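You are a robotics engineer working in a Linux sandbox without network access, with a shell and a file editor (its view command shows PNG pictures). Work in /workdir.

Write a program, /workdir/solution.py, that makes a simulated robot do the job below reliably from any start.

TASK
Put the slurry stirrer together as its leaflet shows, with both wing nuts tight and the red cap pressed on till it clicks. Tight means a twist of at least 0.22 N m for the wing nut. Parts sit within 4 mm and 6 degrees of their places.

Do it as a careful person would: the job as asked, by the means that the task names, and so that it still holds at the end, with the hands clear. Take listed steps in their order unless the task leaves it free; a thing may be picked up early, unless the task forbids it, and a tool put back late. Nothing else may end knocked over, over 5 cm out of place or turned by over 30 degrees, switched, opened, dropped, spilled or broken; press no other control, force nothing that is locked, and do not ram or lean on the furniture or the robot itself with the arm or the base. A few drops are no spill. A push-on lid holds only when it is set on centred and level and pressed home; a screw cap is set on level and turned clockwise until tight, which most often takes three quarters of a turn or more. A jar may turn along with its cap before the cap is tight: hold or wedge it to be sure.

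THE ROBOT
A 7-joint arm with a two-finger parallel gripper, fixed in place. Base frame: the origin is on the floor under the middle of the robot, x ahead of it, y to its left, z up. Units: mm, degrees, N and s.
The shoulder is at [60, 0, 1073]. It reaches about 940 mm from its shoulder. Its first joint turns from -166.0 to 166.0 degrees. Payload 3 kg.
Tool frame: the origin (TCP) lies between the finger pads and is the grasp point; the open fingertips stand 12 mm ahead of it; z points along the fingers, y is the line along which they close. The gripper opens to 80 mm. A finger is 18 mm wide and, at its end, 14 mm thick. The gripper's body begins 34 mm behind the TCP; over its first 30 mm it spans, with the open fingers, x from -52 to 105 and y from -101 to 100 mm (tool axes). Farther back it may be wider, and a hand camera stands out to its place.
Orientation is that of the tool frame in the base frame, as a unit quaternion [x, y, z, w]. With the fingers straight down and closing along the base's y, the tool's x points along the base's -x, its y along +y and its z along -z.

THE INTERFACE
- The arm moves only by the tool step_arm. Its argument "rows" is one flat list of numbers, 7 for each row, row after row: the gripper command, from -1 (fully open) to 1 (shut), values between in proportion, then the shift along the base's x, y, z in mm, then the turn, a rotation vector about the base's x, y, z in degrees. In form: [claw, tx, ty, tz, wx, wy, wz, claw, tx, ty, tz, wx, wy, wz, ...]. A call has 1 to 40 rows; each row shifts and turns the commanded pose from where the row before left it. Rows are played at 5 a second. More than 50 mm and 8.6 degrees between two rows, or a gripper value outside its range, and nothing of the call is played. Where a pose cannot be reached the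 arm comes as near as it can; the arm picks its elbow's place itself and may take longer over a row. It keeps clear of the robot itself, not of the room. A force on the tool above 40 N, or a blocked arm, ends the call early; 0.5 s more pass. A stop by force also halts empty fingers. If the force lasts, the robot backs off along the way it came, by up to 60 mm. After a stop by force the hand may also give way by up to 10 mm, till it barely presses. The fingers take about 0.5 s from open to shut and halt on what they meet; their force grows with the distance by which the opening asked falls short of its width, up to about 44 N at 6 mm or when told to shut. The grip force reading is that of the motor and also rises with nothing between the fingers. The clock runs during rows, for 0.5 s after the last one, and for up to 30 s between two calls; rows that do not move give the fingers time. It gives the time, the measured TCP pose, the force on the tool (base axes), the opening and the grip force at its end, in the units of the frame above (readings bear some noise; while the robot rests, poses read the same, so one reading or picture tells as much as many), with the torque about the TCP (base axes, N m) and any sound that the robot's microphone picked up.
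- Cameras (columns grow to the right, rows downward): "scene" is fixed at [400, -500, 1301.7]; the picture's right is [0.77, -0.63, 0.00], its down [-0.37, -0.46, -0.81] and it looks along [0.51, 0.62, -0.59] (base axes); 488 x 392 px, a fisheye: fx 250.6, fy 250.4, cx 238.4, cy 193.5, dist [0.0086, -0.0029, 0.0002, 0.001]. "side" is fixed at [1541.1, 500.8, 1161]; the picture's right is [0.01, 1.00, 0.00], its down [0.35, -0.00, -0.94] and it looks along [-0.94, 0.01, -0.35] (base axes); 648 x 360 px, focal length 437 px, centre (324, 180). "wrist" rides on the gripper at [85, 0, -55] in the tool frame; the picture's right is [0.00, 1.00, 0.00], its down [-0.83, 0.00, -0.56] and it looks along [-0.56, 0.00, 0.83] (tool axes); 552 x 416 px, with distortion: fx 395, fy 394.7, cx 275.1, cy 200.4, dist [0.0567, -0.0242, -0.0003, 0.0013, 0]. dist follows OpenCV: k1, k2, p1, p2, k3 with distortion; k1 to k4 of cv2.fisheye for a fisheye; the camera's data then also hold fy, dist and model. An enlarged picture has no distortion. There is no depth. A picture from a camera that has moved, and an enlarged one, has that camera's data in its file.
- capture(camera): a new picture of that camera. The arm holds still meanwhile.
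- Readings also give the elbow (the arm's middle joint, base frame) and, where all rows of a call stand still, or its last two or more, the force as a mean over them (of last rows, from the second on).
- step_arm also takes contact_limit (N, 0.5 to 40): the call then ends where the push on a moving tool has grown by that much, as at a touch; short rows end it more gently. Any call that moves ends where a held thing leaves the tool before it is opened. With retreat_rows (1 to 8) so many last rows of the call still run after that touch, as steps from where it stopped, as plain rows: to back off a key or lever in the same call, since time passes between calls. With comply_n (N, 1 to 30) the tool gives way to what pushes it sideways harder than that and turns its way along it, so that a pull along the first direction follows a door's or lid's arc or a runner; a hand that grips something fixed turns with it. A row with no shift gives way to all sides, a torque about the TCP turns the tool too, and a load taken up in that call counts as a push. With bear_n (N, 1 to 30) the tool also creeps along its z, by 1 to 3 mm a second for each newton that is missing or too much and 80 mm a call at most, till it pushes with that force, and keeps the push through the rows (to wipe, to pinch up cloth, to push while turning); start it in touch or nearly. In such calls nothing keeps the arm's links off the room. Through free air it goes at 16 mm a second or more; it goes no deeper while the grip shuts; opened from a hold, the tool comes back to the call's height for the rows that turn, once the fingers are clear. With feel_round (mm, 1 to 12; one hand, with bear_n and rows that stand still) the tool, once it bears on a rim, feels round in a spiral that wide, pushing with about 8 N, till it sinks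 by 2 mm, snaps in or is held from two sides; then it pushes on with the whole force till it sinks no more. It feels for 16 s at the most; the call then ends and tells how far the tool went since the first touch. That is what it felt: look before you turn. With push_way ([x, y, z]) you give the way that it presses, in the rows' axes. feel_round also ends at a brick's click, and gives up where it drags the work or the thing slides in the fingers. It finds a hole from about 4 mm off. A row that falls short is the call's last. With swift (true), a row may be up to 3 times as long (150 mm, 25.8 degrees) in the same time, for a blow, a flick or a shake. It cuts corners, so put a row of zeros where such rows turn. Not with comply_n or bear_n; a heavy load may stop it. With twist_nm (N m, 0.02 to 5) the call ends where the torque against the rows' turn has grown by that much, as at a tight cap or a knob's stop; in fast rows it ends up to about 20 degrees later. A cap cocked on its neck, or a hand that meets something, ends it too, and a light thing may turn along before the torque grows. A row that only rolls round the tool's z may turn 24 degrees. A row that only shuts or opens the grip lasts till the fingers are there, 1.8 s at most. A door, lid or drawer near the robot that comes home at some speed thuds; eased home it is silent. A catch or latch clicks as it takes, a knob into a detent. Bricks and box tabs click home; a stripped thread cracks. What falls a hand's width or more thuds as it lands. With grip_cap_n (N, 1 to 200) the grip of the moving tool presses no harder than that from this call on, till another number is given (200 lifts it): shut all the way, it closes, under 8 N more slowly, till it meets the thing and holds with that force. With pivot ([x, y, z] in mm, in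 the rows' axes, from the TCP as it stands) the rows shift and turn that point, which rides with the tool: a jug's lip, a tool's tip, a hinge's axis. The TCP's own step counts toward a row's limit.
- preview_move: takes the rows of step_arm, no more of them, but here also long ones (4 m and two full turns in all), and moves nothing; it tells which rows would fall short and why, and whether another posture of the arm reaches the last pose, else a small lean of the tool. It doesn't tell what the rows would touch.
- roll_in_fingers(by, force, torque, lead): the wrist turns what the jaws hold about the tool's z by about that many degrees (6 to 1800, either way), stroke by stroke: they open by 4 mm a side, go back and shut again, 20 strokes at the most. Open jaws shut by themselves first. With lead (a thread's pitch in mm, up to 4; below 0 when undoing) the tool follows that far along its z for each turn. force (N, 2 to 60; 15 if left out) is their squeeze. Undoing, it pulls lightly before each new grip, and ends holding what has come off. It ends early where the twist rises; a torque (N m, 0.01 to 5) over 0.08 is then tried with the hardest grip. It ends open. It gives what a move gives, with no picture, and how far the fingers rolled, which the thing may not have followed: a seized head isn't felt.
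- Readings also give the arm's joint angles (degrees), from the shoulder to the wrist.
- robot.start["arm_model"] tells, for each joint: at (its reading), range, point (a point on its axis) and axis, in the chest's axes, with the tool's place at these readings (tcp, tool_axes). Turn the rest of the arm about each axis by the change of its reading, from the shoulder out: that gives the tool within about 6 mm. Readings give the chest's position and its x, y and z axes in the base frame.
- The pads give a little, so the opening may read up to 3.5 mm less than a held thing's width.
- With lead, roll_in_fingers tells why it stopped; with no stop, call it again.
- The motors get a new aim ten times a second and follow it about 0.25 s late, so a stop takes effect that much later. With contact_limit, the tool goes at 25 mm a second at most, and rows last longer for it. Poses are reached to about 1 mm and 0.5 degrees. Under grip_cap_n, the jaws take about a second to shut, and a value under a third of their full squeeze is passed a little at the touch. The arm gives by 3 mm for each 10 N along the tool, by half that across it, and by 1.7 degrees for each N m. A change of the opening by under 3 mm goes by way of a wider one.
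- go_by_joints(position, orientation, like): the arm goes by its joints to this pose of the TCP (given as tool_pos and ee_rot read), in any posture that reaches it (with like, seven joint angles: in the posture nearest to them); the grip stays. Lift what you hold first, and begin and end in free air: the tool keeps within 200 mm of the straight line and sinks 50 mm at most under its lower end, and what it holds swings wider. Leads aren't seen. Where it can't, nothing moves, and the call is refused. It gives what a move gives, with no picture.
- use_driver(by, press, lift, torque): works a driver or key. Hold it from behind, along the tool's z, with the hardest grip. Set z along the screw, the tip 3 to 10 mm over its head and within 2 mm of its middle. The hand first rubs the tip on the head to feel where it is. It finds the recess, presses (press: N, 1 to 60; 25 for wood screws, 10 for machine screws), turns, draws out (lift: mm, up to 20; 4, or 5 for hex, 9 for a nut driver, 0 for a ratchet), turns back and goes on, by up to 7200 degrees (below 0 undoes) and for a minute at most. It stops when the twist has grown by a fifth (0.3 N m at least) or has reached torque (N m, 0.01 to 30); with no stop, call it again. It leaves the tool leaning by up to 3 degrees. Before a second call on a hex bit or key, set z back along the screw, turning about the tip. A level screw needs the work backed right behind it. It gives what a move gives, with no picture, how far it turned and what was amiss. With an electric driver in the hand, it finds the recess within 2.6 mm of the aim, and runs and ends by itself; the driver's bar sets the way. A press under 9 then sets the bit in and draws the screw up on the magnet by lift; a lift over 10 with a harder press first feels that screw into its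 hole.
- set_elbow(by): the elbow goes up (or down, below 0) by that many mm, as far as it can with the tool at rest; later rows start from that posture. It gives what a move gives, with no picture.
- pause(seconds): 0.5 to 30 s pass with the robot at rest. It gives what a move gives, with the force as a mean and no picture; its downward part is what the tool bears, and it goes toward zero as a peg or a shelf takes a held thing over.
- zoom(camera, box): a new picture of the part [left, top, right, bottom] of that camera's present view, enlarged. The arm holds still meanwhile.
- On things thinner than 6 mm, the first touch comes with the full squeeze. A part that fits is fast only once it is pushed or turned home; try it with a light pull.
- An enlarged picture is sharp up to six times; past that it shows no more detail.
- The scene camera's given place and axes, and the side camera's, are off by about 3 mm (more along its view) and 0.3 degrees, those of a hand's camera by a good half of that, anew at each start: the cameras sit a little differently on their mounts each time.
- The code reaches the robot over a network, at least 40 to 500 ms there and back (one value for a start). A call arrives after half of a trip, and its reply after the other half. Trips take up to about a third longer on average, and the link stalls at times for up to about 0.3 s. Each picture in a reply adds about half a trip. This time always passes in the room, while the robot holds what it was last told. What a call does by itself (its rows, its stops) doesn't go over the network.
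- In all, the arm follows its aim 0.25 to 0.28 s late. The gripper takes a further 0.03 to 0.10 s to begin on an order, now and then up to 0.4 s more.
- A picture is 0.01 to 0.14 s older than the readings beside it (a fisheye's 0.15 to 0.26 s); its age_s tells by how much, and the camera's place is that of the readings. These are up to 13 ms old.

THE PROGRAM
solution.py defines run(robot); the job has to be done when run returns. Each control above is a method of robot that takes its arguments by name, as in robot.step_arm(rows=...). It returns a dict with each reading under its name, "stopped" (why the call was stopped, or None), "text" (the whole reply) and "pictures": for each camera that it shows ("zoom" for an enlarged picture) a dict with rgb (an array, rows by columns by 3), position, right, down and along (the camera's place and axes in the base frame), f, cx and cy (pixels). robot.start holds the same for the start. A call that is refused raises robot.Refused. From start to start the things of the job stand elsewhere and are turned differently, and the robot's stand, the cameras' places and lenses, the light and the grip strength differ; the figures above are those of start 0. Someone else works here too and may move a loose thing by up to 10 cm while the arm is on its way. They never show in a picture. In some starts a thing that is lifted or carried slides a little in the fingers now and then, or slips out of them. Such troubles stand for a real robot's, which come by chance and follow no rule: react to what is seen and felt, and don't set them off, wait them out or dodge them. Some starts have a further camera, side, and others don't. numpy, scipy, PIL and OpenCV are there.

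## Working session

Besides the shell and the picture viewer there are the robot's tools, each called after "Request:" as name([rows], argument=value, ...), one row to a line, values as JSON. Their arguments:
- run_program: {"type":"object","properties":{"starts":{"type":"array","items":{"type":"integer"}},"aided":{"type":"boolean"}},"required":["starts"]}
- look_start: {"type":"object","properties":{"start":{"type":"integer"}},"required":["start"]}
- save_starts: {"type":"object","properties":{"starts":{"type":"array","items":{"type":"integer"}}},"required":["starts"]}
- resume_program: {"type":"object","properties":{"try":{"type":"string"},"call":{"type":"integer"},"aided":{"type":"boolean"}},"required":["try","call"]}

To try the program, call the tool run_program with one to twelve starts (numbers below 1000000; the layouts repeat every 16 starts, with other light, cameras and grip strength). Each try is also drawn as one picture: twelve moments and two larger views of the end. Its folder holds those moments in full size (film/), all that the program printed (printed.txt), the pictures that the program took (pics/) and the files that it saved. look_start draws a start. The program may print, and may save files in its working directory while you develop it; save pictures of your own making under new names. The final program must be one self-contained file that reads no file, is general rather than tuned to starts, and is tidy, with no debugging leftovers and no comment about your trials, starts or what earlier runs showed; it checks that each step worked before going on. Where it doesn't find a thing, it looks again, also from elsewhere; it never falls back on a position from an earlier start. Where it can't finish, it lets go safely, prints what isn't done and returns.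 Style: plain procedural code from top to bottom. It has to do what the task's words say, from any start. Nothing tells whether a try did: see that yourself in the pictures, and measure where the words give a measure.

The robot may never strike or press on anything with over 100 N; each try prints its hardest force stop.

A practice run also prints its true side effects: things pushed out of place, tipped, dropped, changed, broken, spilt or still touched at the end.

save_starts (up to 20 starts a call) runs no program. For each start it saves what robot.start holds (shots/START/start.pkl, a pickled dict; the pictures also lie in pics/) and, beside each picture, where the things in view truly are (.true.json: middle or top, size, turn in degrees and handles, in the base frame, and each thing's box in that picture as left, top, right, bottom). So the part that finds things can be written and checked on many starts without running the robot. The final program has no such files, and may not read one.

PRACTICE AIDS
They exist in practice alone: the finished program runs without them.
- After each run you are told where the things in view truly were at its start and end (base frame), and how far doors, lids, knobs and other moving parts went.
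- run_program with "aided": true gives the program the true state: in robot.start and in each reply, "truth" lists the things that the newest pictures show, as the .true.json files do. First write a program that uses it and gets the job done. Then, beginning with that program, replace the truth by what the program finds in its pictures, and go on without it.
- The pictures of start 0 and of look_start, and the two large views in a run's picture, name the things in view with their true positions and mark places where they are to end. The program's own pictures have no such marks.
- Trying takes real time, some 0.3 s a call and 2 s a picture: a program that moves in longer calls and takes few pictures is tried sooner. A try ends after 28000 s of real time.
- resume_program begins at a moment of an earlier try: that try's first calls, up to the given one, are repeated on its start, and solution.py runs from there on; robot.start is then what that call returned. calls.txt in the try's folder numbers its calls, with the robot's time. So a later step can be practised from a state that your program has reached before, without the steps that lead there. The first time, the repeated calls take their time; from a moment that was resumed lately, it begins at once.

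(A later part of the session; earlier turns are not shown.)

```bash
cd /workdir; cat dev/p3_fit.py dev/p4_arm.py
```

```text
# ---------------------------------------------------------------- fitting shapes to the edges in pictures


def make_view(picture, tool, jaws):
    """A picture made ready for fitting; tool is the pose of the hand that took it."""
    rgb = cv2.GaussianBlur(picture['rgb'].astype(np.float32), (0, 0), 0.9)
    tone = np.log(rgb + 0.25 * rgb.mean() + 3)
    slopes = [cv2.Sobel(tone, cv2.CV_32F, *order, scale=0.125) for order in ((1, 0), (0, 1))]
    return {'rgb': rgb, 'slopes': slopes, 'tool': tool, 'jaws': jaws, 'f': picture['f'],
            'centre': np.array([picture['cx'], picture['cy']]) - 0.5, 'size': np.array(rgb.shape[1::-1])}


def camera_of(view):
    return view['tool'] @ STATE['mount']


def pixels(view, points):
    """Where points given in the camera's frame show in the picture."""
    return view['centre'] + view['f'] * points[..., :2] / np.maximum(points[..., 2:], 5.0)


def sample(image, places):
    places = places.astype(np.float32)
    return cv2.remap(image, places[..., 0], places[..., 1], cv2.INTER_LINEAR, borderMode=cv2.BORDER_REPLICATE)


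def hidden(points, eye, model):
    """Which of the points a shape hides from the eye (all in the shape's frame)."""
    corners, normals = model['faces'][:, :4] - eye, model['faces'][:, 4]
    depth = (corners[:, 0] * normals).sum(1)
    corners, normals, depth = corners[depth < 0], normals[depth < 0], depth[depth < 0]
    rays = points - eye
    behind = rays @ normals.T < depth - 0.15
    for k in range(4):
        behind &= rays @ np.cross(corners[:, k], corners[:, (k + 1) % 4]).T <= 1e-6
    return behind.any(1)


def visible_edges(model, pose, view, spacing, screens=()):
    """Points along the edges that the view shows of a shape, and the edges' normals in the picture.

    pose is the shape's frame as the camera has it; screens are (shape, pose) that may stand in the way.
    """
    eye = inv(pose)[:3, 3]
    edges = model['edges']
    facing = np.einsum('nij,nj->ni', edges[:, 2:], eye - edges[:, 0]) > 0
    edges = edges[(facing[:, 0] != facing[:, 1]) | (model['crease'] & facing[:, 0])]
    ends = pixels(view, apply(pose, edges[:, :2]))
    run = ends[:, 1] - ends[:, 0]
    length = np.minimum(np.linalg.norm(run, axis=1), 3000) + 1e-9
    total = np.cumsum(length)
    marks = np.arange(spacing / 2, total[-1], spacing)
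    which = np.searchsorted(total, marks)
    share = ((total[which] - marks) / length[which])[:, None]
    points = edges[which, 0] * share + edges[which, 1] * (1 - share)
    normals = unit(run[which])[:, ::-1] * [1, -1]
    seen = apply(pose, points)
    places = pixels(view, seen)
    keep = (seen[:, 2] > 20) & (places > 4).all(1) & (places < view['size'] - 5).all(1)
    for shape, frame in [(model, pose), *screens]:
        back = inv(frame)
        keep[keep] = ~hidden(apply(back, seen[keep]), back[:3, 3], shape)
    return points[keep], normals[keep]


def edge_strength(view, places, normals):
    """From 0 to 1: how clear an edge with the given normal the picture has at each place."""
    dx, dy = (sample(slope, places) for slope in view['slopes'])
    nx, ny = normals[:, 0, None, None], normals[:, 1, None, None]
    across, along = np.linalg.norm(dx * nx + dy * ny, axis=-1), np.linalg.norm(dy * nx - dx * ny, axis=-1)
    excess = np.maximum(across - 1.5 * along, 0)
    return excess / (excess + 0.035)


def nearest_edges(view, places, normals, reach):
    """For each place, the offset along its normal to the likeliest edge in the picture, and that edge's strength."""
    steps = np.arange(-np.ceil(reach) - 1, np.ceil(reach) + 2)
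    strength = edge_strength(view, places[:, None] + steps[None, :, None] * normals[:, None], normals)
    before, here, after = strength[:, :-2], strength[:, 1:-1], strength[:, 2:]
    merit = np.where((here >= before) & (here > after), here, 0) * np.exp(-(steps[1:-1] / reach) ** 2)
    best = (np.arange(len(places)), merit.argmax(1))
    fine = 0.5 * (after[best] - before[best]) / np.maximum(2 * here[best] - before[best] - after[best], 1e-6)
    return steps[1:-1][best[1]] + np.clip(fine, -0.5, 0.5), np.where(merit[best] > 0, here[best], 0)


def fit(model, views, placed, spread, reaches, screens=lambda view: (), spacing=5):
    """Adjusts parameters so that a shape's edges fall on those in the views.

    placed(parameters, view) gives the shape's frame as that view's camera has it, and spread tells how far each
    parameter may be from zero. Gives the parameters and the share of the shape's edges that were found.
    """
    spread = np.array(spread, float)
    values = np.zeros(len(spread))
    score = 0.0
    for reach in reaches:
        slopes, misses, weights = [], [], []
        for view in views:
            pose = placed(values, view)
            points, normals = visible_edges(model, pose, view, spacing, screens(view))
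            if len(points) < 5:
                continue
            places = pixels(view, apply(pose, points))
            miss, weight = nearest_edges(view, places, normals, reach)
            moved = [pixels(view, apply(placed(values + step, view), points)) for step in 1e-3 * np.eye(len(spread))]
            slopes.append(((np.array(moved) - places) * normals).sum(-1).T * 1e3)
            misses.append(miss)
            weights.append(weight)
        if not slopes:
            return values, 0.0
        slopes, misses, weights = np.concatenate(slopes), np.concatenate(misses), np.concatenate(weights)
        change = np.zeros(len(spread))
        for tolerance in (0.6 * reach, 0.35 * reach, 0.25 * reach):
            trust = 0.2 * weights ** 2 / (1 + ((misses - slopes @ change) / tolerance) ** 2) / max(tolerance, 0.7) ** 2
            change = np.linalg.solve((slopes.T * trust) @ slopes + np.diag(spread ** -2),
                                     slopes.T @ (trust * misses) - values * spread ** -2)
        values = values + change
        score = float(np.mean(weights * np.exp(-((misses - slopes @ change) / 1.5) ** 2)))
    return values, score



def screens_of(view, but=()):
    """The shapes that may hide things in a view, with their frames as its camera has them."""
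    poses = dict(STATE['poses'])
    if STATE['held']:
        poses[STATE['held']] = view['tool'] @ STATE['grip']
    shapes = [(KIT[name]['model'], pose) for name, pose in poses.items() if name not in but]
    shapes.append((fingers(round(view['jaws'])), view['tool']))
    return [(shape, inv(camera_of(view)) @ pose) for shape, pose in shapes]


def refine(model, pose, views, spread, but, axes=np.eye(4), reaches=(20, 14, 10, 7, 5, 4, 3, 2)):
    """Fits a shape near a pose, shifting and turning it along the given axes; gives the pose and the fit's score."""
    middle = axes.copy()
    middle[:3, 3] = apply(pose, model['points'].mean(0))
    local = inv(middle) @ pose
    values, score = fit(model, views, lambda six, view: inv(camera_of(view)) @ middle @ nudge(six) @ local,
                        spread, reaches, lambda view: screens_of(view, but))
    return middle @ nudge(values) @ local, score


# ---------------------------------------------------------------- the hand's shape, and the room it needs

DOWN, EMPTY = turn(y=180), 1.5
MOUNT = shift(85, 0, -55) @ turn(y=-34.2) @ turn(z=90)
PALM = np.concatenate([surface([block(-20, 20, -101, 101, -60, -34), block(-26, 26, -101, 101, -100, -60),
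                                block(-53, -22, -17, 17, -86, -47),
                                fin([(26, -102), (90, -88), (110, -71), (96, -50), (72, -65), (26, -88)], 28, 0)], 5),
                       surface([lathe([(0, -270), (55, -270), (55, -100), (0, -100)], sides=24)], 12)])
KNUCKLE = surface([lathe([(0, -65), (45, -48), (65, 0), (45, 48), (0, 65)], sides=16)], 15)
CELL, CELLS, MARGINS = 2.0, 1200, (2, 5, 9, 15, 25, 45)


@functools.cache
def fingers(width):
    solids = [block(-9, 9, 0, 14, -6, 12), fin([(7, -6), (12, -34), (27, -34), (27, -22), (16, -6)], 22, 90)]
    solids = [apply(shift(y=width / 2), solid) for solid in solids]
    return build(solids + [apply(turn(z=180), solid) for solid in solids], 4)


def knuckle(tool):
    """Where the arm's sixth joint is for a pose of the hand."""
    axis = tool[:3, 2]
    wrist = tool[:3, 3] - 207 * axis
    reach = wrist - SHOULDER
    return wrist - 88 * unit(reach - axis * (reach @ axis))


def body(tool):
    return np.concatenate([apply(tool, PALM), KNUCKLE + knuckle(tool)])


def cells(points):
    return tuple(np.clip(points[:, :2] / CELL + CELLS / 2, 0, CELLS - 1).astype(int).T)


def middles(indices):
    """The points on the board's level in the middle of the given cells."""
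    return np.insert((np.add(indices, 0.5) - CELLS / 2) * CELL, 2, STATE['floor'], axis=-1)


def relief(points, margins=MARGINS):
    """Height maps over the given points, grown by each of the margins."""
    heights = np.zeros((CELLS, CELLS), np.float32)
    np.maximum.at(heights, cells(points), points[:, 2])
    discs = [cv2.getStructuringElement(cv2.MORPH_ELLIPSE, (2 * round(m / CELL) + 1,) * 2) for m in margins]
    return {margin: cv2.dilate(heights, disc) + margin for margin, disc in zip(margins, discs)}


def clearance(points, maps):
    """The widest margin by which all the points stay over a relief; 0 if they touch it."""
    where = cells(points)
    return max((margin for margin, heights in maps.items() if (points[:, 2] > heights[where]).all()), default=0)


def obstacles(without=None, offset=0):
    """The relief of all that stands on the table."""
    known = [apply(pose, KIT[name]['model']['points']) for name, pose in STATE['poses'].items() if name != without]
    return relief(np.concatenate([STATE['clutter'] + offset, *known]))


def roll(tool):
    """How far the last joint is from the middle of its range."""
    return attitude(tool)[2] - bearing(tool[:3, 3] - SHOULDER) - 45


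def attitude(tool):
    """The hand's lean (about x and y) and its heading, counted so that the last joint needn't pass its stop."""
    lean = unit(np.array([tool[1, 2], -tool[0, 2], 0])) * angle(-UP, tool[:3, 2])
    middle = bearing(tool[:3, 3] - SHOULDER) + 45 + STATE['overrun']
    return np.array([lean[0], lean[1], middle + wrap(bearing(-(turn(*-lean) @ tool)[:3, 0]) - middle)])


def strain(tool):
    """From 0 for an easy pose to 1 and more at the ends of the arm's reach."""
    stretch = np.linalg.norm(knuckle(tool) - SHOULDER)
    return max(0, (stretch - 660) / 58, (300 - stretch) / 70, (abs(roll(tool)) - 110) / 72) ** 2


# ---------------------------------------------------------------- moving and looking


def note(reply):
    """Keeps a reply's readings. The hand's pose is corrected by what the camera's pose last told of it."""
    reading = shift(*reply['tool_pos'])
    reading[:3, :3] = Rotation.from_quat(reply['ee_rot']).as_matrix()
    tool = turn(*STATE['bias'][3:]) @ reading
    tool[:3, 3] = reading[:3, 3] + STATE['bias'][:3]
    STATE.update(reply=reply, tool=tool, overrun=0, heard=STATE['heard'] + reply['text'].partition('heard')[2])
    if abs(roll(tool)) > 160:
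        STATE['overrun'] = 25 * np.sign(-45 - reply['joint angles'][6])
    return reply


def difference(goal, pose):
    return np.r_[goal[:3, 3] - pose[:3, 3], rotvec(goal @ inv(pose))]


def play(steps, **limits):
    """Plays steps (shift and turn) with the present grip; gives the last reply."""
    for first in range(0, len(steps), 40):
        rows = [float(number) for step in steps[first:first + 40] for number in (STATE['claw'], *step)]
        reply = note(STATE['robot'].step_arm(rows=rows, **limits))
        if reply['stopped'] or 'heard' in reply['text']: print('   >', reply['stopped'], '|', reply['text'].partition('heard')[2][:60].split('\n')[0], reply['ft_force'], reply['grip_width'])  # DEV
        if STATE['held'] and reply['grip_width'] < EMPTY:
            STATE['held'] = None
            raise Trouble('it slipped out of the fingers')
        if reply['stopped']:
            break
    return STATE['reply']


def between(start, goal, stride=45, sweep=8):
    """Poses from start to goal, at most stride mm and sweep degrees apart."""
    first, change = attitude(start), attitude(goal) - attitude(start)
    way = goal[:3, 3] - start[:3, 3]
    count = 1 + int(max(np.linalg.norm(way) / stride, (np.linalg.norm(change[:2]) + abs(change[2])) / sweep))
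    return [shift(*(start[:3, 3] + way * s)) @ turn(*(first + change * s)[:2]) @ turn(z=first[2] + change[2] * s) @ DOWN
            for s in np.linspace(0, 1, count + 1)]


def steps_through(poses, stride=45, sweep=8):
    path = [pose for start, goal in zip(poses, poses[1:]) for pose in between(start, goal, stride, sweep)[1:]]
    return [difference(after, before) for before, after in zip(poses[:1] + path, path)]


def move(*goals):
    """Goes through free air by way of the given poses."""
    if play(steps_through([STATE['tool'], *goals]) + [STILL])['stopped']:
        raise Trouble('a move was cut short: ' + STATE['reply']['stopped'])


def settle(goal, within=0.4):
    """Comes to a pose as exactly as the arm can."""
    for _ in range(4):
        if np.abs(difference(goal, STATE['tool'])).max() < within:
            break
        move(goal)


def feel_to(goal, limit=5):
    """Goes straight to a pose, or until something is touched; gives how far over that pose the hand then is."""
    play(steps_through([STATE['tool'], goal], stride=4), contact_limit=limit)
    return STATE['tool'][2, 3] - goal[2, 3]


def unwind():
    """Brings the shoulder joint back in line with the hand, high over the table, if it has drifted round."""
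    joints, azimuth = STATE['reply']['joint angles'], bearing(apply(STATE['tool'], -207 * UP) - SHOULDER)
    if abs(joints[0] - azimuth) > 55:
        move(shift(z=max(0, STATE['floor'] + 340 - STATE['tool'][2, 3])) @ STATE['tool'])
        with contextlib.suppress(STATE['robot'].Refused):
            note(STATE['robot'].go_by_joints(position=STATE['reply']['tool_pos'], orientation=STATE['reply']['ee_rot'],
                                             like=[azimuth, 10, 0, joints[3], 0, joints[5], -45 - roll(STATE['tool'])]))
        print('unwound', joints, STATE['reply']['joint angles'])  # DEV


def crossing(goal, maps):
    """The lowest poses, over the hand and over a goal, between which the hand and its load pass clear of everything."""
    start, load = STATE['tool'], [fingers(round(STATE['reply']['grip_width']))['points']]
    if STATE['held']:
        load.append(apply(STATE['grip'], KIT[STATE['held']]['model']['points'][::3]))
    for height in max(start[2, 3], goal[2, 3]) + np.arange(0, 400, 15):
        ends = [shift(z=height - pose[2, 3]) @ pose for pose in (start, goal)]
        swept = (np.concatenate([body(pose), apply(pose, np.concatenate(load))]) for pose in between(*ends, stride=15))
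        if all(points[:, 2].min() > STATE['floor'] + 35 and clearance(points, maps) >= 15 for points in swept):
            break
    return ends


def lower_to(goal, limit, slack):
    """Feels its way down to a pose, with a second and firmer try if it is stopped more than slack short of it."""
    if all(feel_to(goal, force) > slack for force in (limit, limit + 5)):
        raise Trouble('the hand met something on its way down')


def travel(goal):
    """Goes up, across and down to a pose, no higher than what stands in the way calls for."""
    unwind()
    ends = crossing(goal, obstacles())
    if goal[2, 3] > STATE['floor'] + 250 or ends[1][2, 3] < goal[2, 3] + 1:
        move(*ends, goal)
    else:
        move(*ends)
        lower_to(goal, 7, 5)


def in_reach(*goals):
    """Whether the arm can go down to each of the poses in turn."""
    route = [STATE['tool']] + [shift(z=rise) @ goal for goal in goals for rise in (120, 0, 120)]
    rows = [float(number) for step in steps_through(route[:-1], 150, 30) for number in (STATE['claw'], *step)]
    with contextlib.suppress(STATE['robot'].Refused):
        text = STATE['robot'].preview_move(rows=rows)['text']
        if 'short' in text: print('   preview', [attitude(goal).round() for goal in goals], len(rows) // 7, text[:150])  # DEV
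        return 'short' not in text
    print('   preview refused')  # DEV
    return False


def jaws(width=None, squeeze=200):
    """Opens the jaws to a width, or shuts them with no more than the given force."""
    STATE['claw'] = 1.0 if width is None else 1 - min(width, 80) / 40
    return play([STILL], grip_cap_n=squeeze)['grip_width']


def look(points=None, margin=10):
    """A view from the hand's camera, enlarged round the given points if there are any."""
    lens = STATE['robot'].start['pictures']['wrist']
    size = np.array(lens['rgb'].shape[1::-1])
    low, high = np.zeros(2), size
    if points is not None:
        seen = apply(inv(STATE['tool'] @ STATE['mount']), points)
        places = np.clip(seen[:, :2] / np.maximum(seen[:, 2:], 10) * lens['f'] + [lens['cx'], lens['cy']], 0, size)
        span = np.ptp(places, axis=0) + 2 * margin * lens['f'] / max(seen[:, 2].mean(), 30)
        half = size / 2 * np.clip((span / size).max(), 1 / 6, 1)
        middle = np.clip((places.min(0) + places.max(0)) / 2, half, size - half)
        low, high = middle - half, middle + half
    picture = STATE['robot'].zoom(camera='wrist', box=[round(edge) for edge in (*low, *high)])['pictures']['zoom']
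    camera = shift(*picture['position'])
    camera[:3, :3] = Rotation.from_matrix(np.c_[picture['right'], picture['down'], picture['along']]).as_matrix()
    STATE['bias'] += difference(camera @ inv(MOUNT), STATE['tool'])
    width = note(STATE['reply'])['grip_width']
    return make_view(picture, STATE['tool'], width)


def screened(target, camera, maps):
    """Whether something in the relief stands between the camera and a target."""
    ray = camera[:3, 3] - target
    return clearance(target + np.arange(30, np.linalg.norm(ray), 3)[:, None] * unit(ray), maps) < 5


def go_and_face(target, distance, sight=-UP, lowest=0, other=None):
    """Takes the camera to where it faces the target from that distance, as nearly along sight as reach and room allow.

    The hand stays over lowest, and the line of sight differs clearly from other. Tells whether there is such a pose.
    """
    maps, now, options = obstacles(), attitude(STATE['tool']), []
    for heading in range(0, 360, 15):
        for pitch in (50, 34, 22, 10, 0, -12, -22):
            tool = turn(z=heading) @ DOWN @ turn(y=pitch)
            camera = tool @ MOUNT
            tool = shift(*(target - camera[:3, 2] * distance - camera[:3, 3])) @ tool
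            cost = angle(camera[:3, 2], sight) + 50 * strain(tool) + 0.05 * abs(attitude(tool)[2] - now[2])
            if strain(tool) < 0.8 and abs(roll(tool)) < 150 and (other is None or angle(camera[:3, 2], other) > 20):
                options.append((cost + 0.2 * abs(pitch) + 25 * screened(target, tool @ MOUNT, maps), tool))
    for _, tool in sorted(options, key=lambda option: option[0]):
        points = np.concatenate([body(tool), apply(tool, fingers(80)['points'])])
        if points[:, 2].min() > lowest and clearance(points, maps) >= 25:
            travel(tool)
            if STATE['claw'] > -1 and not STATE['held']:
                jaws(80)
            return True
    return False
```

```bash
cd /workdir; cat dev/p5_find.py dev/p6_plan.py
```

```text
# ---------------------------------------------------------------- finding things

TABLE_GUESS, HEADROOM = 750, 290
PLYWOOD, BOARD, WORKTOP = np.array([1.16, 1.06, 0.78]), (42, 10, 0.15, 0.55), (28, 32, 0.2, 1)


def covered(view, shapes):
    """Where the shapes show in a view."""
    mask = np.zeros(view['rgb'].shape[:2], np.uint8)
    for shape, frame in shapes:
        for face in pixels(view, apply(frame, shape['faces'][:, :4])):
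            cv2.fillConvexPoly(mask, face.astype(np.int32), 1)
    return cv2.dilate(mask, np.ones((7, 7))) > 0


def coloured(view, middle, leeway, least, most):
    """Where a view has a hue near the given one, and a saturation from least to most."""
    hue, saturation, value = cv2.split(cv2.cvtColor(np.float32(view['rgb'] * STATE['gains'] / 255), cv2.COLOR_RGB2HSV))
    bright = value > (0.1 if least else 0.25)
    return (abs(wrap(hue - middle)) <= leeway) & (saturation >= least) & (saturation <= most) & bright


def on_level(view, places, height):
    """The points at a height that show at the given places of a view."""
    camera = camera_of(view)
    rays = np.insert((places - view['centre']) / view['f'], 2, 1, axis=-1) @ camera[:3, :3].T
    return camera[:3, 3] + rays * (height - camera[2, 3]) / np.minimum(rays[..., 2:], -0.05)


def radius_of(model):
    return np.linalg.norm(np.ptp(model['points'], axis=0)) / 2


def likely_spots(name, views):
    """The spots of the table where the views show a patch of a part's colour and size, the likeliest first."""
    found = []
    for view in views:
        scale = view['f'] / (camera_of(view)[2, 3] - STATE['floor'])
        size, thinnest = radius_of(KIT[name]['model']) * scale, max(round(KIT[name]['thinnest'] * scale), 1)
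        mask = np.uint8(coloured(view, *KIT[name]['colour']) & ~covered(view, screens_of(view)))
        mask = cv2.morphologyEx(mask, cv2.MORPH_OPEN, np.ones((thinnest, thinnest)))
        _, labels, boxes, _ = cv2.connectedComponentsWithStats(mask)
        alone = mask * (boxes[:, 2:4].max(1) < 3.5 * size)[labels]
        merit = np.max([cv2.GaussianBlur(patches, (0, 0), 0.4 * size) - 1.5 * cv2.GaussianBlur(patches, (0, 0), size)
                        for patches in np.float32([0.4 * mask, alone])], axis=0)
        merit *= cv2.GaussianBlur(np.float32(coloured(view, *WORKTOP)), (0, 0), 1.2 * size) ** 2
        for row, column in np.argwhere((merit > 0.002) & (merit == cv2.dilate(merit, np.ones((int(size),) * 2)))):
            found.append((merit[row, column], on_level(view, np.array([column, row]), STATE['floor'] + 10)))
    spots = []
    for _, spot in sorted(found, key=lambda item: -item[0]):
        if all(np.linalg.norm(spot - other) > 0.8 * radius_of(KIT[name]['model']) for other in spots):
            spots.append(spot)
    return spots


def laid(model, up):
    """The pose in which a shape rests on the level z = 0, its middle over the origin, with up pointing upward."""
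    points = apply(swing(up, UP), model['points'])
    return shift(*-(points.min(0) + points.max(0))[:2] / 2, -points[:, 2].min()) @ swing(up, UP)


def slide_to_match(name, model, starts, view):
    """Slides each pose over the picture to where its edges and colour fit best; gives the poses, the best first."""
    camera, grid = camera_of(view), np.dstack(np.meshgrid(*(np.arange(count) for count in view['size'])))
    maps = [edge_strength(view, grid, turn(z=heading)[None, :2, 0]) for heading in np.arange(0, 180, 22.5)]
    maps = [cv2.dilate(strength, np.ones((7, 7))) for strength in maps] + [coloured(view, *KIT[name]['colour'])]
    maps = np.pad([cv2.blur(np.float32(layer), (7, 7))[::4, ::4] for layer in maps], ((0, 0), (35, 35), (35, 35)))
    windows = np.lib.stride_tricks.sliding_window_view(maps, (71, 71), (1, 2))
    inside, found = model['points'][::len(model['points']) // 100 + 1], []
    for pose in starts:
        points, normals = visible_edges(model, inv(camera) @ pose, view, 10)
        if len(points) > 10:
            places = np.clip(pixels(view, apply(inv(camera) @ pose, np.r_[points, inside])), 0, view['size'] - 3)
            columns, rows = (places / 4 + 0.5).astype(int).T
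            bins = np.round(np.degrees(np.arctan2(normals[:, 1], normals[:, 0])) / 22.5).astype(int) % 8
            scores = windows[np.r_[bins, [8] * len(inside)], rows, columns]
            scores = scores[:len(points)].mean(0) + 0.3 * scores[len(points):].mean(0)
            slide = 4 * (np.array(np.unravel_index(scores.argmax(), scores.shape))[::-1] - 35)
            middle = apply(inv(camera) @ pose, points.mean(0))
            found.append((scores.max(), shift(*camera[:3, :2] @ slide * middle[2] / view['f']) @ pose))
    return [pose for _, pose in sorted(found, key=lambda item: -item[0])]


def has_colours(name, pose, view):
    """Whether a view shows a part's colours at a pose; the crank has a dark knob, and less grey round it than on it."""
    frame, match = inv(camera_of(view)) @ pose, coloured(view, *KIT[name]['colour'])
    shown, hub, knob = (covered(view, [(shape, frame)]) for shape in (KIT[name]['model'], HUB, KNOB))
    if not shown.any() or match[shown].mean() < KIT[name]['share']:
        return False
    if name != 'crank':
        return True
    around = (cv2.dilate(np.uint8(shown), np.ones((41, 41))) > 0) & ~shown
    if hub.any() and knob.any(): print('   crank colour', match[around].mean(), np.median(view['rgb'][knob]) / np.percentile(view['rgb'][hub], 80))  # DEV
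    return (hub.any() and knob.any() and match[around].mean() < 0.4
            and np.median(view['rgb'][knob]) < 0.62 * np.percentile(view['rgb'][hub], 80))


def first_guesses(name, model, spot, view):
    """The poses of a part near a spot that one view makes likely, the best first."""
    tries = []
    for up, period in KIT[name]['rests']:
        headings = range(0, period, 6 if radius_of(model) < 100 else 3)
        starts = [shift(*spot[:2], STATE['floor'] - 3) @ turn(z=heading) @ laid(model, up) for heading in headings]
        tries += [refine(model, pose, [view], (8, 8, 40 if name == 'stand' else 5, 10, 10, 10), [name])
                  for pose in slide_to_match(name, model, starts, view)[:3]]
    return [pose for pose, score in sorted(tries, key=lambda item: -item[1])
            if score > 0.25 and has_colours(name, pose, view)][:4]


def best_fit(name, model, poses, views):
    """The pose that fits several views best, searched from the given ones by raising and tipping; and its score."""
    best, merit = None, -1
    for _ in range(4):
        tries = [refine(model, pose, views, (8, 8, 40 if name == 'stand' else 10, 10, 10, 10), [name]) for pose in poses]
        pose, score = max(tries, key=lambda item: item[1] + 0.02 * item[0][2, 2])
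        if score < merit + 0.02:
            break
        best, merit = pose, score
        poses = [shift(*unit((camera_of(views[0]) - pose)[:3, 3]) * rise) @ pose for rise in (-10, -5, 5, 10)]
        poses += [pose @ turn(*way * 7) for way in level(0, 90, 180, 270)]
    return best, merit


def examine(name, model, spot):
    """Looks at a spot from two sides; gives the pose of the part that lies there, or None."""
    lowest = STATE['floor'] + HEADROOM
    if not go_and_face(spot, 410, lowest=lowest):
        return None
    views = [look([spot], 1.3 * radius_of(model) + 20)]
    poses = first_guesses(name, model, spot, views[0])
    if not poses:
        return None
    points = apply(poses[0], model['points'])
    if go_and_face(points.mean(0), 420, lowest=lowest, other=camera_of(views[0])[:3, 2]):
        views.append(look(points, 15))
    pose, score = best_fit(name, model, poses, views)
    print(name, 'score', score, 'colour', has_colours(name, pose, views[0]))  # DEV
    return pose if score > 0.36 and has_colours(name, pose, views[0]) else None


def find(name, views):
    """Looks for a part where the views show its colour; tells whether it was found."""
    solids = KIT[name]['model']['solids']
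    if name == 'stand':
        solids = solids + [apply(seat, solid) for part, seat in STATE['seats'].items()
                           for solid in KIT[part]['model']['solids']]
    model = build(solids)
    for spot in likely_spots(name, views)[:8]:
        pose = examine(name, model, spot)
        print('find', name, spot, pose is not None)  # DEV
        if pose is not None:
            STATE['poses'][name] = pose
            return True
    return False


def edge_points(views):
    """Points over the table on whatever shows an edge or a pattern in three views, the known parts aside."""
    first, size = camera_of(views[0]), tuple(views[0]['size'])
    lens = np.c_[np.diag([views[0]['f']] * 2 + [1])[:, :2], [*views[0]['centre'], 1]]
    patterns = []
    for view in views:
        pattern = np.dstack([layer for slope in view['slopes'] for layer in (slope.mean(2), slope[..., 0] - slope[..., 2])])
        pattern[covered(view, screens_of(view))] = 0
        patterns.append(pattern / (np.linalg.norm(pattern, axis=2, keepdims=True) + 0.03))
    bulk = cv2.blur(np.abs(patterns[0]).sum(2), (7, 7)) + 1e-6
    nearness, costs = np.linspace(1 / 900, 1 / 180, 130), []
    for near in nearness:
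        misfit = 0
        for view, pattern in zip(views[1:], patterns[1:]):
            offset = inv(camera_of(view)) @ first
            mapping = lens @ (offset[:3, :3] + np.outer(offset[:3, 3], UP * near)) @ np.linalg.inv(lens)
            moved = cv2.warpPerspective(pattern, mapping, size, flags=cv2.INTER_LINEAR | cv2.WARP_INVERSE_MAP)
            misfit = misfit + cv2.absdiff(moved, patterns[0])
        costs.append(cv2.blur(cv2.transform(misfit, np.ones((1, 4))), (7, 7)) / (2 * bulk))
    costs = np.array(costs)
    best = np.clip(costs.argmin(0), 1, len(nearness) - 2)
    before, here, after = (np.take_along_axis(costs, best[None] + k, 0)[0] for k in (-1, 0, 1))
    rival = np.where(abs(np.arange(len(nearness))[:, None, None] - best) > 4, costs, 9).min(0)
    fine = best + np.clip(0.5 * (before - after) / np.maximum(before + after - 2 * here, 1e-6), -0.5, 0.5)
    rows, columns = np.nonzero((here < 0.7) & (here < 0.8 * rival) & (bulk > 0.3))
    depth = 1 / np.interp(fine[rows, columns], np.arange(len(nearness)), nearness)
    points = apply(first, np.c_[columns, rows, np.ones(len(rows))] @ np.linalg.inv(lens).T * depth[:, None])
    contrast = np.linalg.norm(np.dstack(views[0]['slopes']), axis=2)
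    sharp = (contrast > 0.7 * cv2.dilate(contrast, np.ones((7, 7))))[rows, columns]
    high = points[:, 2] > STATE['floor'] + 18
    gaps = cKDTree(points[high]).query(points[high & sharp], [25, 700], distance_upper_bound=40)[0]
    return points[high & sharp][(gaps < [6, 40]).all(1)]


def map_board(views):
    """Maps how far each cell of the table lies inside the plywood board's outline, taken a little wide."""
    grid = middles(np.dstack(np.mgrid[:CELLS, :CELLS]))
    votes = np.zeros((CELLS, CELLS), np.float32)
    for view in views:
        vote = np.float32(np.where(coloured(view, *BOARD), 1, -1) * ~covered(view, screens_of(view)))
        votes += cv2.remap(vote, np.float32(pixels(view, apply(inv(camera_of(view)), grid))), None, cv2.INTER_NEAREST)
    plywood = cv2.morphologyEx(np.uint8(votes > 0), cv2.MORPH_OPEN, np.ones((7, 7)))
    patches = cv2.findContours(plywood, cv2.RETR_EXTERNAL, cv2.CHAIN_APPROX_SIMPLE)[0]
    if patches:
        middle, size, heading = cv2.minAreaRect(max(patches, key=cv2.contourArea))
        outline = cv2.boxPoints((middle, np.add(size, 4), heading)).round().astype(np.int32)
        STATE['board'] = CELL * cv2.distanceTransform(cv2.fillConvexPoly(0 * plywood, outline, 1), cv2.DIST_L2, 5)


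def overview(target, sight=-UP):
    """Gives three wide views round a target, taken a hand's width apart."""
    if not go_and_face(target, 520, sight, STATE['floor'] + HEADROOM):
        return []
    station, views = STATE['tool'], [look()]
    for way in camera_of(views[0])[:3, :2].T:
        move(shift(*way * 55 * np.sign(way @ (SHOULDER - station[:3, 3]))) @ station)
        views.append(look())
    return views


def find_stand():
    """Finds the stand in the present view, or else by looking round the robot; the parts on it go with it."""
    before = STATE['poses'].get('stand')
    for name in ['stand', *STATE['seats']]:
        STATE['poses'].pop(name, None)
    start = bearing(STATE['tool'][:3, 3] - SHOULDER)
    if not find('stand', [look()]):
        for change in (0, -35, 35, -70, 70, -105, 105):
            target = apply(turn(z=np.clip(start + change, -140, 140)), [650, 0, STATE['floor']])
            if go_and_face(target, 560, lowest=STATE['floor'] + HEADROOM) and find('stand', [look()]):
                break
        else:
            raise Trouble('the stand is nowhere to be seen')
    found = STATE['poses']['stand']
    away = found[:3, 3] - SHOULDER if before is None else before[:3, 1]
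    put_stand(shift(*found[:3, 3]) @ turn(z=bearing(found[:3, 0] * np.sign(found[:3, 1] @ away))))


def put_stand(pose):
    STATE['floor'] = pose[2, 3]
    STATE['poses'].update({name: pose @ seat for name, seat in STATE['seats'].items()}, stand=pose)


def calibrate():
    """Measures how the camera sits on the hand, and its colour cast, from views of the stand from all sides."""
    stand, views = STATE['poses']['stand'], []
    for heading, slant, distance in ((-80, 30, 300), (0, 52, 260), (80, 30, 300), (170, 20, 280), (30, 0, 230)):
        sight = apply(turn(z=bearing(stand[:3, 3] - SHOULDER) + heading) @ turn(y=-slant), -UP)
        if go_and_face(apply(stand, 50 * UP), distance, sight):
            views += [look(apply(stand, STAND['points']))]
            views += [look(apply(stand, [[x, 0, 90], [x, 0, STUD_TOP]]), 15) for x in (-POST_X, POST_X)]
    values, score = fit(STAND, views, lambda v, view: inv(view['tool'] @ MOUNT @ nudge(v[6:])) @ stand @ nudge(v),
                        (5, 5, 5, 0.01, 0.01, 3, 3, 3, 3, 0.3, 0.3, 0.3), (25, 18, 12, 8, 5, 4, 3, 2, 2), screens_of_hand)
    print('calibrated', values, score)  # DEV
    if score < 0.3:
        raise Trouble('the stand was not where it had been seen')
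    STATE['mount'] = MOUNT @ nudge(values[6:])
    put_stand(stand @ nudge(values))


def screens_of_hand(view):
    return screens_of(view, ['stand'])


def balance(view):
    """Takes the colour cast from the plywood round the stand."""
    rim = apply(STATE['poses']['stand'], [[x, y, 0] for x in range(-120, 121, 8) for y in (-100, -90, 85)])
    colour = np.median(sample(view['rgb'], pixels(view, apply(inv(camera_of(view)), rim))[None])[0], axis=0)
    STATE['gains'] = np.clip(PLYWOOD * colour.mean() / (colour + 1), 0.8, 1.25)


def survey(names):
    """Finds the named parts, looking from elsewhere for any that are missed, and maps what else stands about."""
    stand, triples = STATE['poses']['stand'], []
    for name in names:
        STATE['poses'].pop(name, None)
    for slant, places in (((0, 0, -1), ((-120, -80), (-390, -80), (130, -80), (380, -80))),
                          ((0, 0.5, -1), ((250, 60), (0, -220), (-250, 60))),
                          ((0, -0.3, -1), ((-330, -180), (0, 180), (380, -180)))):
        round_ = [overview(apply(stand, [x, y, 0]), stand[:3, :3] @ slant) for x, y in places]
        triples += [views for views in round_ if views]
        if triples and STATE['gains'] is NEUTRAL:
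            balance(triples[0][0])
        names = [name for name in names if not find(name, sum(round_, []))]
        if not names:
            break
    map_board(sum(triples, []))
    STATE['clutter'] = np.concatenate([np.zeros((0, 3)), *map(edge_points, triples)])


# ---------------------------------------------------------------- choosing holds and places

SPARE, DOUBTS = 14, (0, 3, 6, 9, 12)


def burden(tool, width, maps):
    """What speaks against a pose of the hand with its jaws that far open: infinite if it cannot be had."""
    hand = body(tool)
    if strain(tool) > 0.97 or hand[:, 2].min() < STATE['floor'] + 3:
        return np.inf
    room, finger_room = clearance(hand, maps), clearance(apply(tool, fingers(round(width))['points']), maps)
    if not room or not finger_room:
        return np.inf
    return 120 / room + 30 / finger_room + 30 * strain(tool)


def pinches(name):
    """Holds of last resort, across a part's middle along any level line that the jaws can span."""
    points, found = KIT[name]['model']['points'], []
    for line in level(*ANY[:12]) @ STATE['poses'][name][:3, :3]:
        along = (points - points.mean(0)) @ line
        if np.ptp(along) < 55:
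            found.append((points.mean(0) + line * (along.min() + along.max()) / 2, 6, [line], np.ptp(along), 0, 120))
    return found


def holds(name, maps):
    """The ways to take a part as it lies, the best first: (cost, the part's pose in the hand, width)."""
    pose = STATE['poses'][name]
    points = apply(pose, KIT[name]['model']['points'])
    own, found = relief(points, (2,)), []
    for point, ahead, lines, width, askew, cost in KIT[name]['holds'] + pinches(name):
        tips = fingers(round(width + SPARE))['points']
        for line, side, lean in itertools.product(lines, (1, -1), np.arange(-180, 180, 7.5)):
            square = pose @ shift(*point) @ swing([0, 1, 0], side * line) @ turn(y=lean)
            if square[2, 2] > -0.6:
                continue
            slope = np.degrees(np.arcsin(square[2, 1]))
            for ease in {0} | ({min(askew, abs(slope)) * share for share in (0.5, 1)} if abs(slope) > 6 else {0}):
                axis = square[:3, :3].T @ unit(np.cross(UP, square[:3, 1]))
                tool = square @ turn(*axis * ease * np.sign(slope)) @ shift(z=-ahead)
                ends = apply(tool, tips)
                ground = np.where(STATE['board'][cells(ends)] > 0, STATE['floor'], points[:, 2].min())
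                lift = max(0, (ground + 1.5 - ends[:, 2]).max())
                tool = shift(z=lift) @ tool
                if lift < 8 and clearance(apply(tool, np.concatenate([tips, PALM])), own):
                    again = sum(angle(tool[:3, 0], old[:3, 0]) + angle(tool[:3, 2], old[:3, 2]) < 25
                                for old in STATE['failed'])
                    total = cost + burden(tool, width + SPARE, maps) + 0.3 * angle(tool[:3, 2], -UP) + 0.3 * ease
                    found.append((total + lift + 40 * again, inv(tool) @ pose, width))
    return sorted((hold for hold in found if hold[0] < np.inf), key=lambda hold: hold[0])


def seat_of(name, heading=0, base=None):
    """The pose in which a part is to be let go; base is the pose of the part that it goes on."""
    under, tip, depth, _ = KIT[name]['seat']
    base = STATE['poses'][under] if base is None else base
    return shift(*(apply(base, tip) - depth * UP)) @ turn(z=bearing(base[:3, 0]) + heading)


def best_seat(name, grip, width, maps):
    """The cost of putting a part on with this grip, and the best heading for it."""
    lean = angle(grip[:3, 2], -UP)
    options = [(np.inf, 0)]
    if lean < (9 if 'nut' in name else 26):
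        for heading in KIT[name]['seat'][3]:
            tools = [seat_of(name, heading - a) @ inv(grip) for a in (range(0, 181, 45) if 'nut' in name else [0])]
            if 'nut' not in name or 75 < roll(tools[0]) <= 105:
                cost = max(burden(tool, width + SPARE, maps) for tool in tools)
                options.append((cost + 0.3 * lean + 0.01 * abs(roll(tools[0])), heading))
    return min(options)


def free_spots(maps):
    """The spots on the board with the most room round them, and how much that is."""
    room = CELL * cv2.distanceTransform(np.uint8(maps[2] < STATE['floor']), cv2.DIST_L2, 5)
    room, spots = np.float32(np.minimum(room, STATE['board'] + 10) * (STATE['board'] > 25)), []
    room = np.minimum(room, 0.5 * room + cv2.GaussianBlur(room, (0, 0), 60 / CELL))
    while len(spots) < 8 and room.max() > 30:
        row, column = np.unravel_index(room.argmax(), room.shape)
        spots.append((middles([row, column]), room.max()))
        cv2.circle(room, (int(column), int(row)), round(70 / CELL), 0, -1)
    return spots


def best_rest(name, grip, width, maps):
    """The cost of setting a part down with this grip, and the best pose for it.

    It is to end upright, or else on its side if it lay upside down, or else as it lay but with room round it.
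    """
    model, tips, lay = KIT[name]['model'], fingers(round(width + SPARE))['points'], STATE['taken'][2, :3]
    axis = unit(inv(grip)[:3, 1] * [1, 1, 0])
    tilts = (0, 10, -10, 20, -20, 26, -26) + ((80, -80, 95, -95) if angle(lay, UP) > 108 else ())
    best, spots, picked = (np.inf, None), free_spots(maps), STATE['taken'] @ inv(grip)
    for up in [turn(*axis * tilt)[2, :3] for tilt in tilts] + [lay]:
        pose = laid(model, up)
        tool = pose @ inv(grip)
        if tool[2, 2] > -0.59 or apply(tool, tips)[:, 2].min() < -0.5:
            continue
        for (spot, _), heading in itertools.product(spots, range(0, 360, 30)):
            goal = shift(*spot) @ turn(z=heading) @ pose
            points = apply(goal, model['points'][::9])
            way = np.linalg.norm((spot - picked[:3, 3])[:2]) + abs(attitude(goal @ inv(grip))[2] - attitude(picked)[2])
            cost = angle(up, UP) + 0.3 * angle(tool[:3, 2], -UP) + 0.04 * way
            if angle(up, UP) > 45:
                cost += 0.3 * angle(goal[:2, 2], (SHOULDER - spot)[:2])
            room = cost < best[0] and STATE['board'][cells(points)].min() > 8 and clearance(points, maps)
            if room:
                cost += 400 / room + burden(goal @ inv(grip), width + SPARE, maps)
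                best = min(best, (cost, goal), key=lambda option: option[0])
    return best


def plans(name, maps):
    """Holds with which a part can be put on or else be set down better, the best first: (cost, grip, width, goal)."""
    options = []
    for cost, grip, width in holds(name, maps):
        onward, heading = best_seat(name, grip, width, maps)
        goal = seat_of(name, heading)
        if onward == np.inf and sum(option[0] < cost + 60 for option in options) < 4:
            onward, goal = best_rest(name, grip, width, maps)
            onward += 30
        if onward < np.inf:
            options.append((cost + onward, grip, width, goal))
        if sum(option[0] < cost + 8 for option in options) > 8:
            break
    return sorted(options, key=lambda option: option[0])[:15]


def choose_hold(name):
    """The part's pose in the hand and its width there, for the best hold that the arm reaches.

    Edges are mapped a little too wide, so where room is short the nearest clutter is taken to be that much farther.
    """
    pose = STATE['poses'][name]
    STATE['taken'] = pose
    offsets = (STATE['clutter'] - pose[:3, 3]) * [1, 1, 0]
    away = unit(offsets[np.linalg.norm(offsets, axis=1) < 90].sum(0))
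    options = []
    unwind()
    for doubt in DOUBTS:
        options += [(cost + 12 * doubt, *plan) for cost, *plan in plans(name, obstacles(name, doubt * away))]
        options.sort(key=lambda option: option[0])
        while options and (options[0][0] < 150 + 12 * doubt or doubt == DOUBTS[-1]):
            total = options[0][0]  # DEV
            _, grip, width, goal = options.pop(0)
            if in_reach(pose @ inv(grip), goal @ inv(grip)):
                print(name, 'hold', width, inv(grip)[:3, 3].round(), 'cost', total, 'doubt', doubt, 'pick', attitude(pose @ inv(grip)).round(), 'place', attitude(goal @ inv(grip)).round(), 'at', apply(inv(STATE['poses']['stand']), goal[:3, 3]).round(), 'tilt', round(angle(goal[:3, 2], UP)))  # DEV
                STATE['goal'] = goal  # DEV
                return grip, width
    raise Trouble('there is no room to take hold of it')
```

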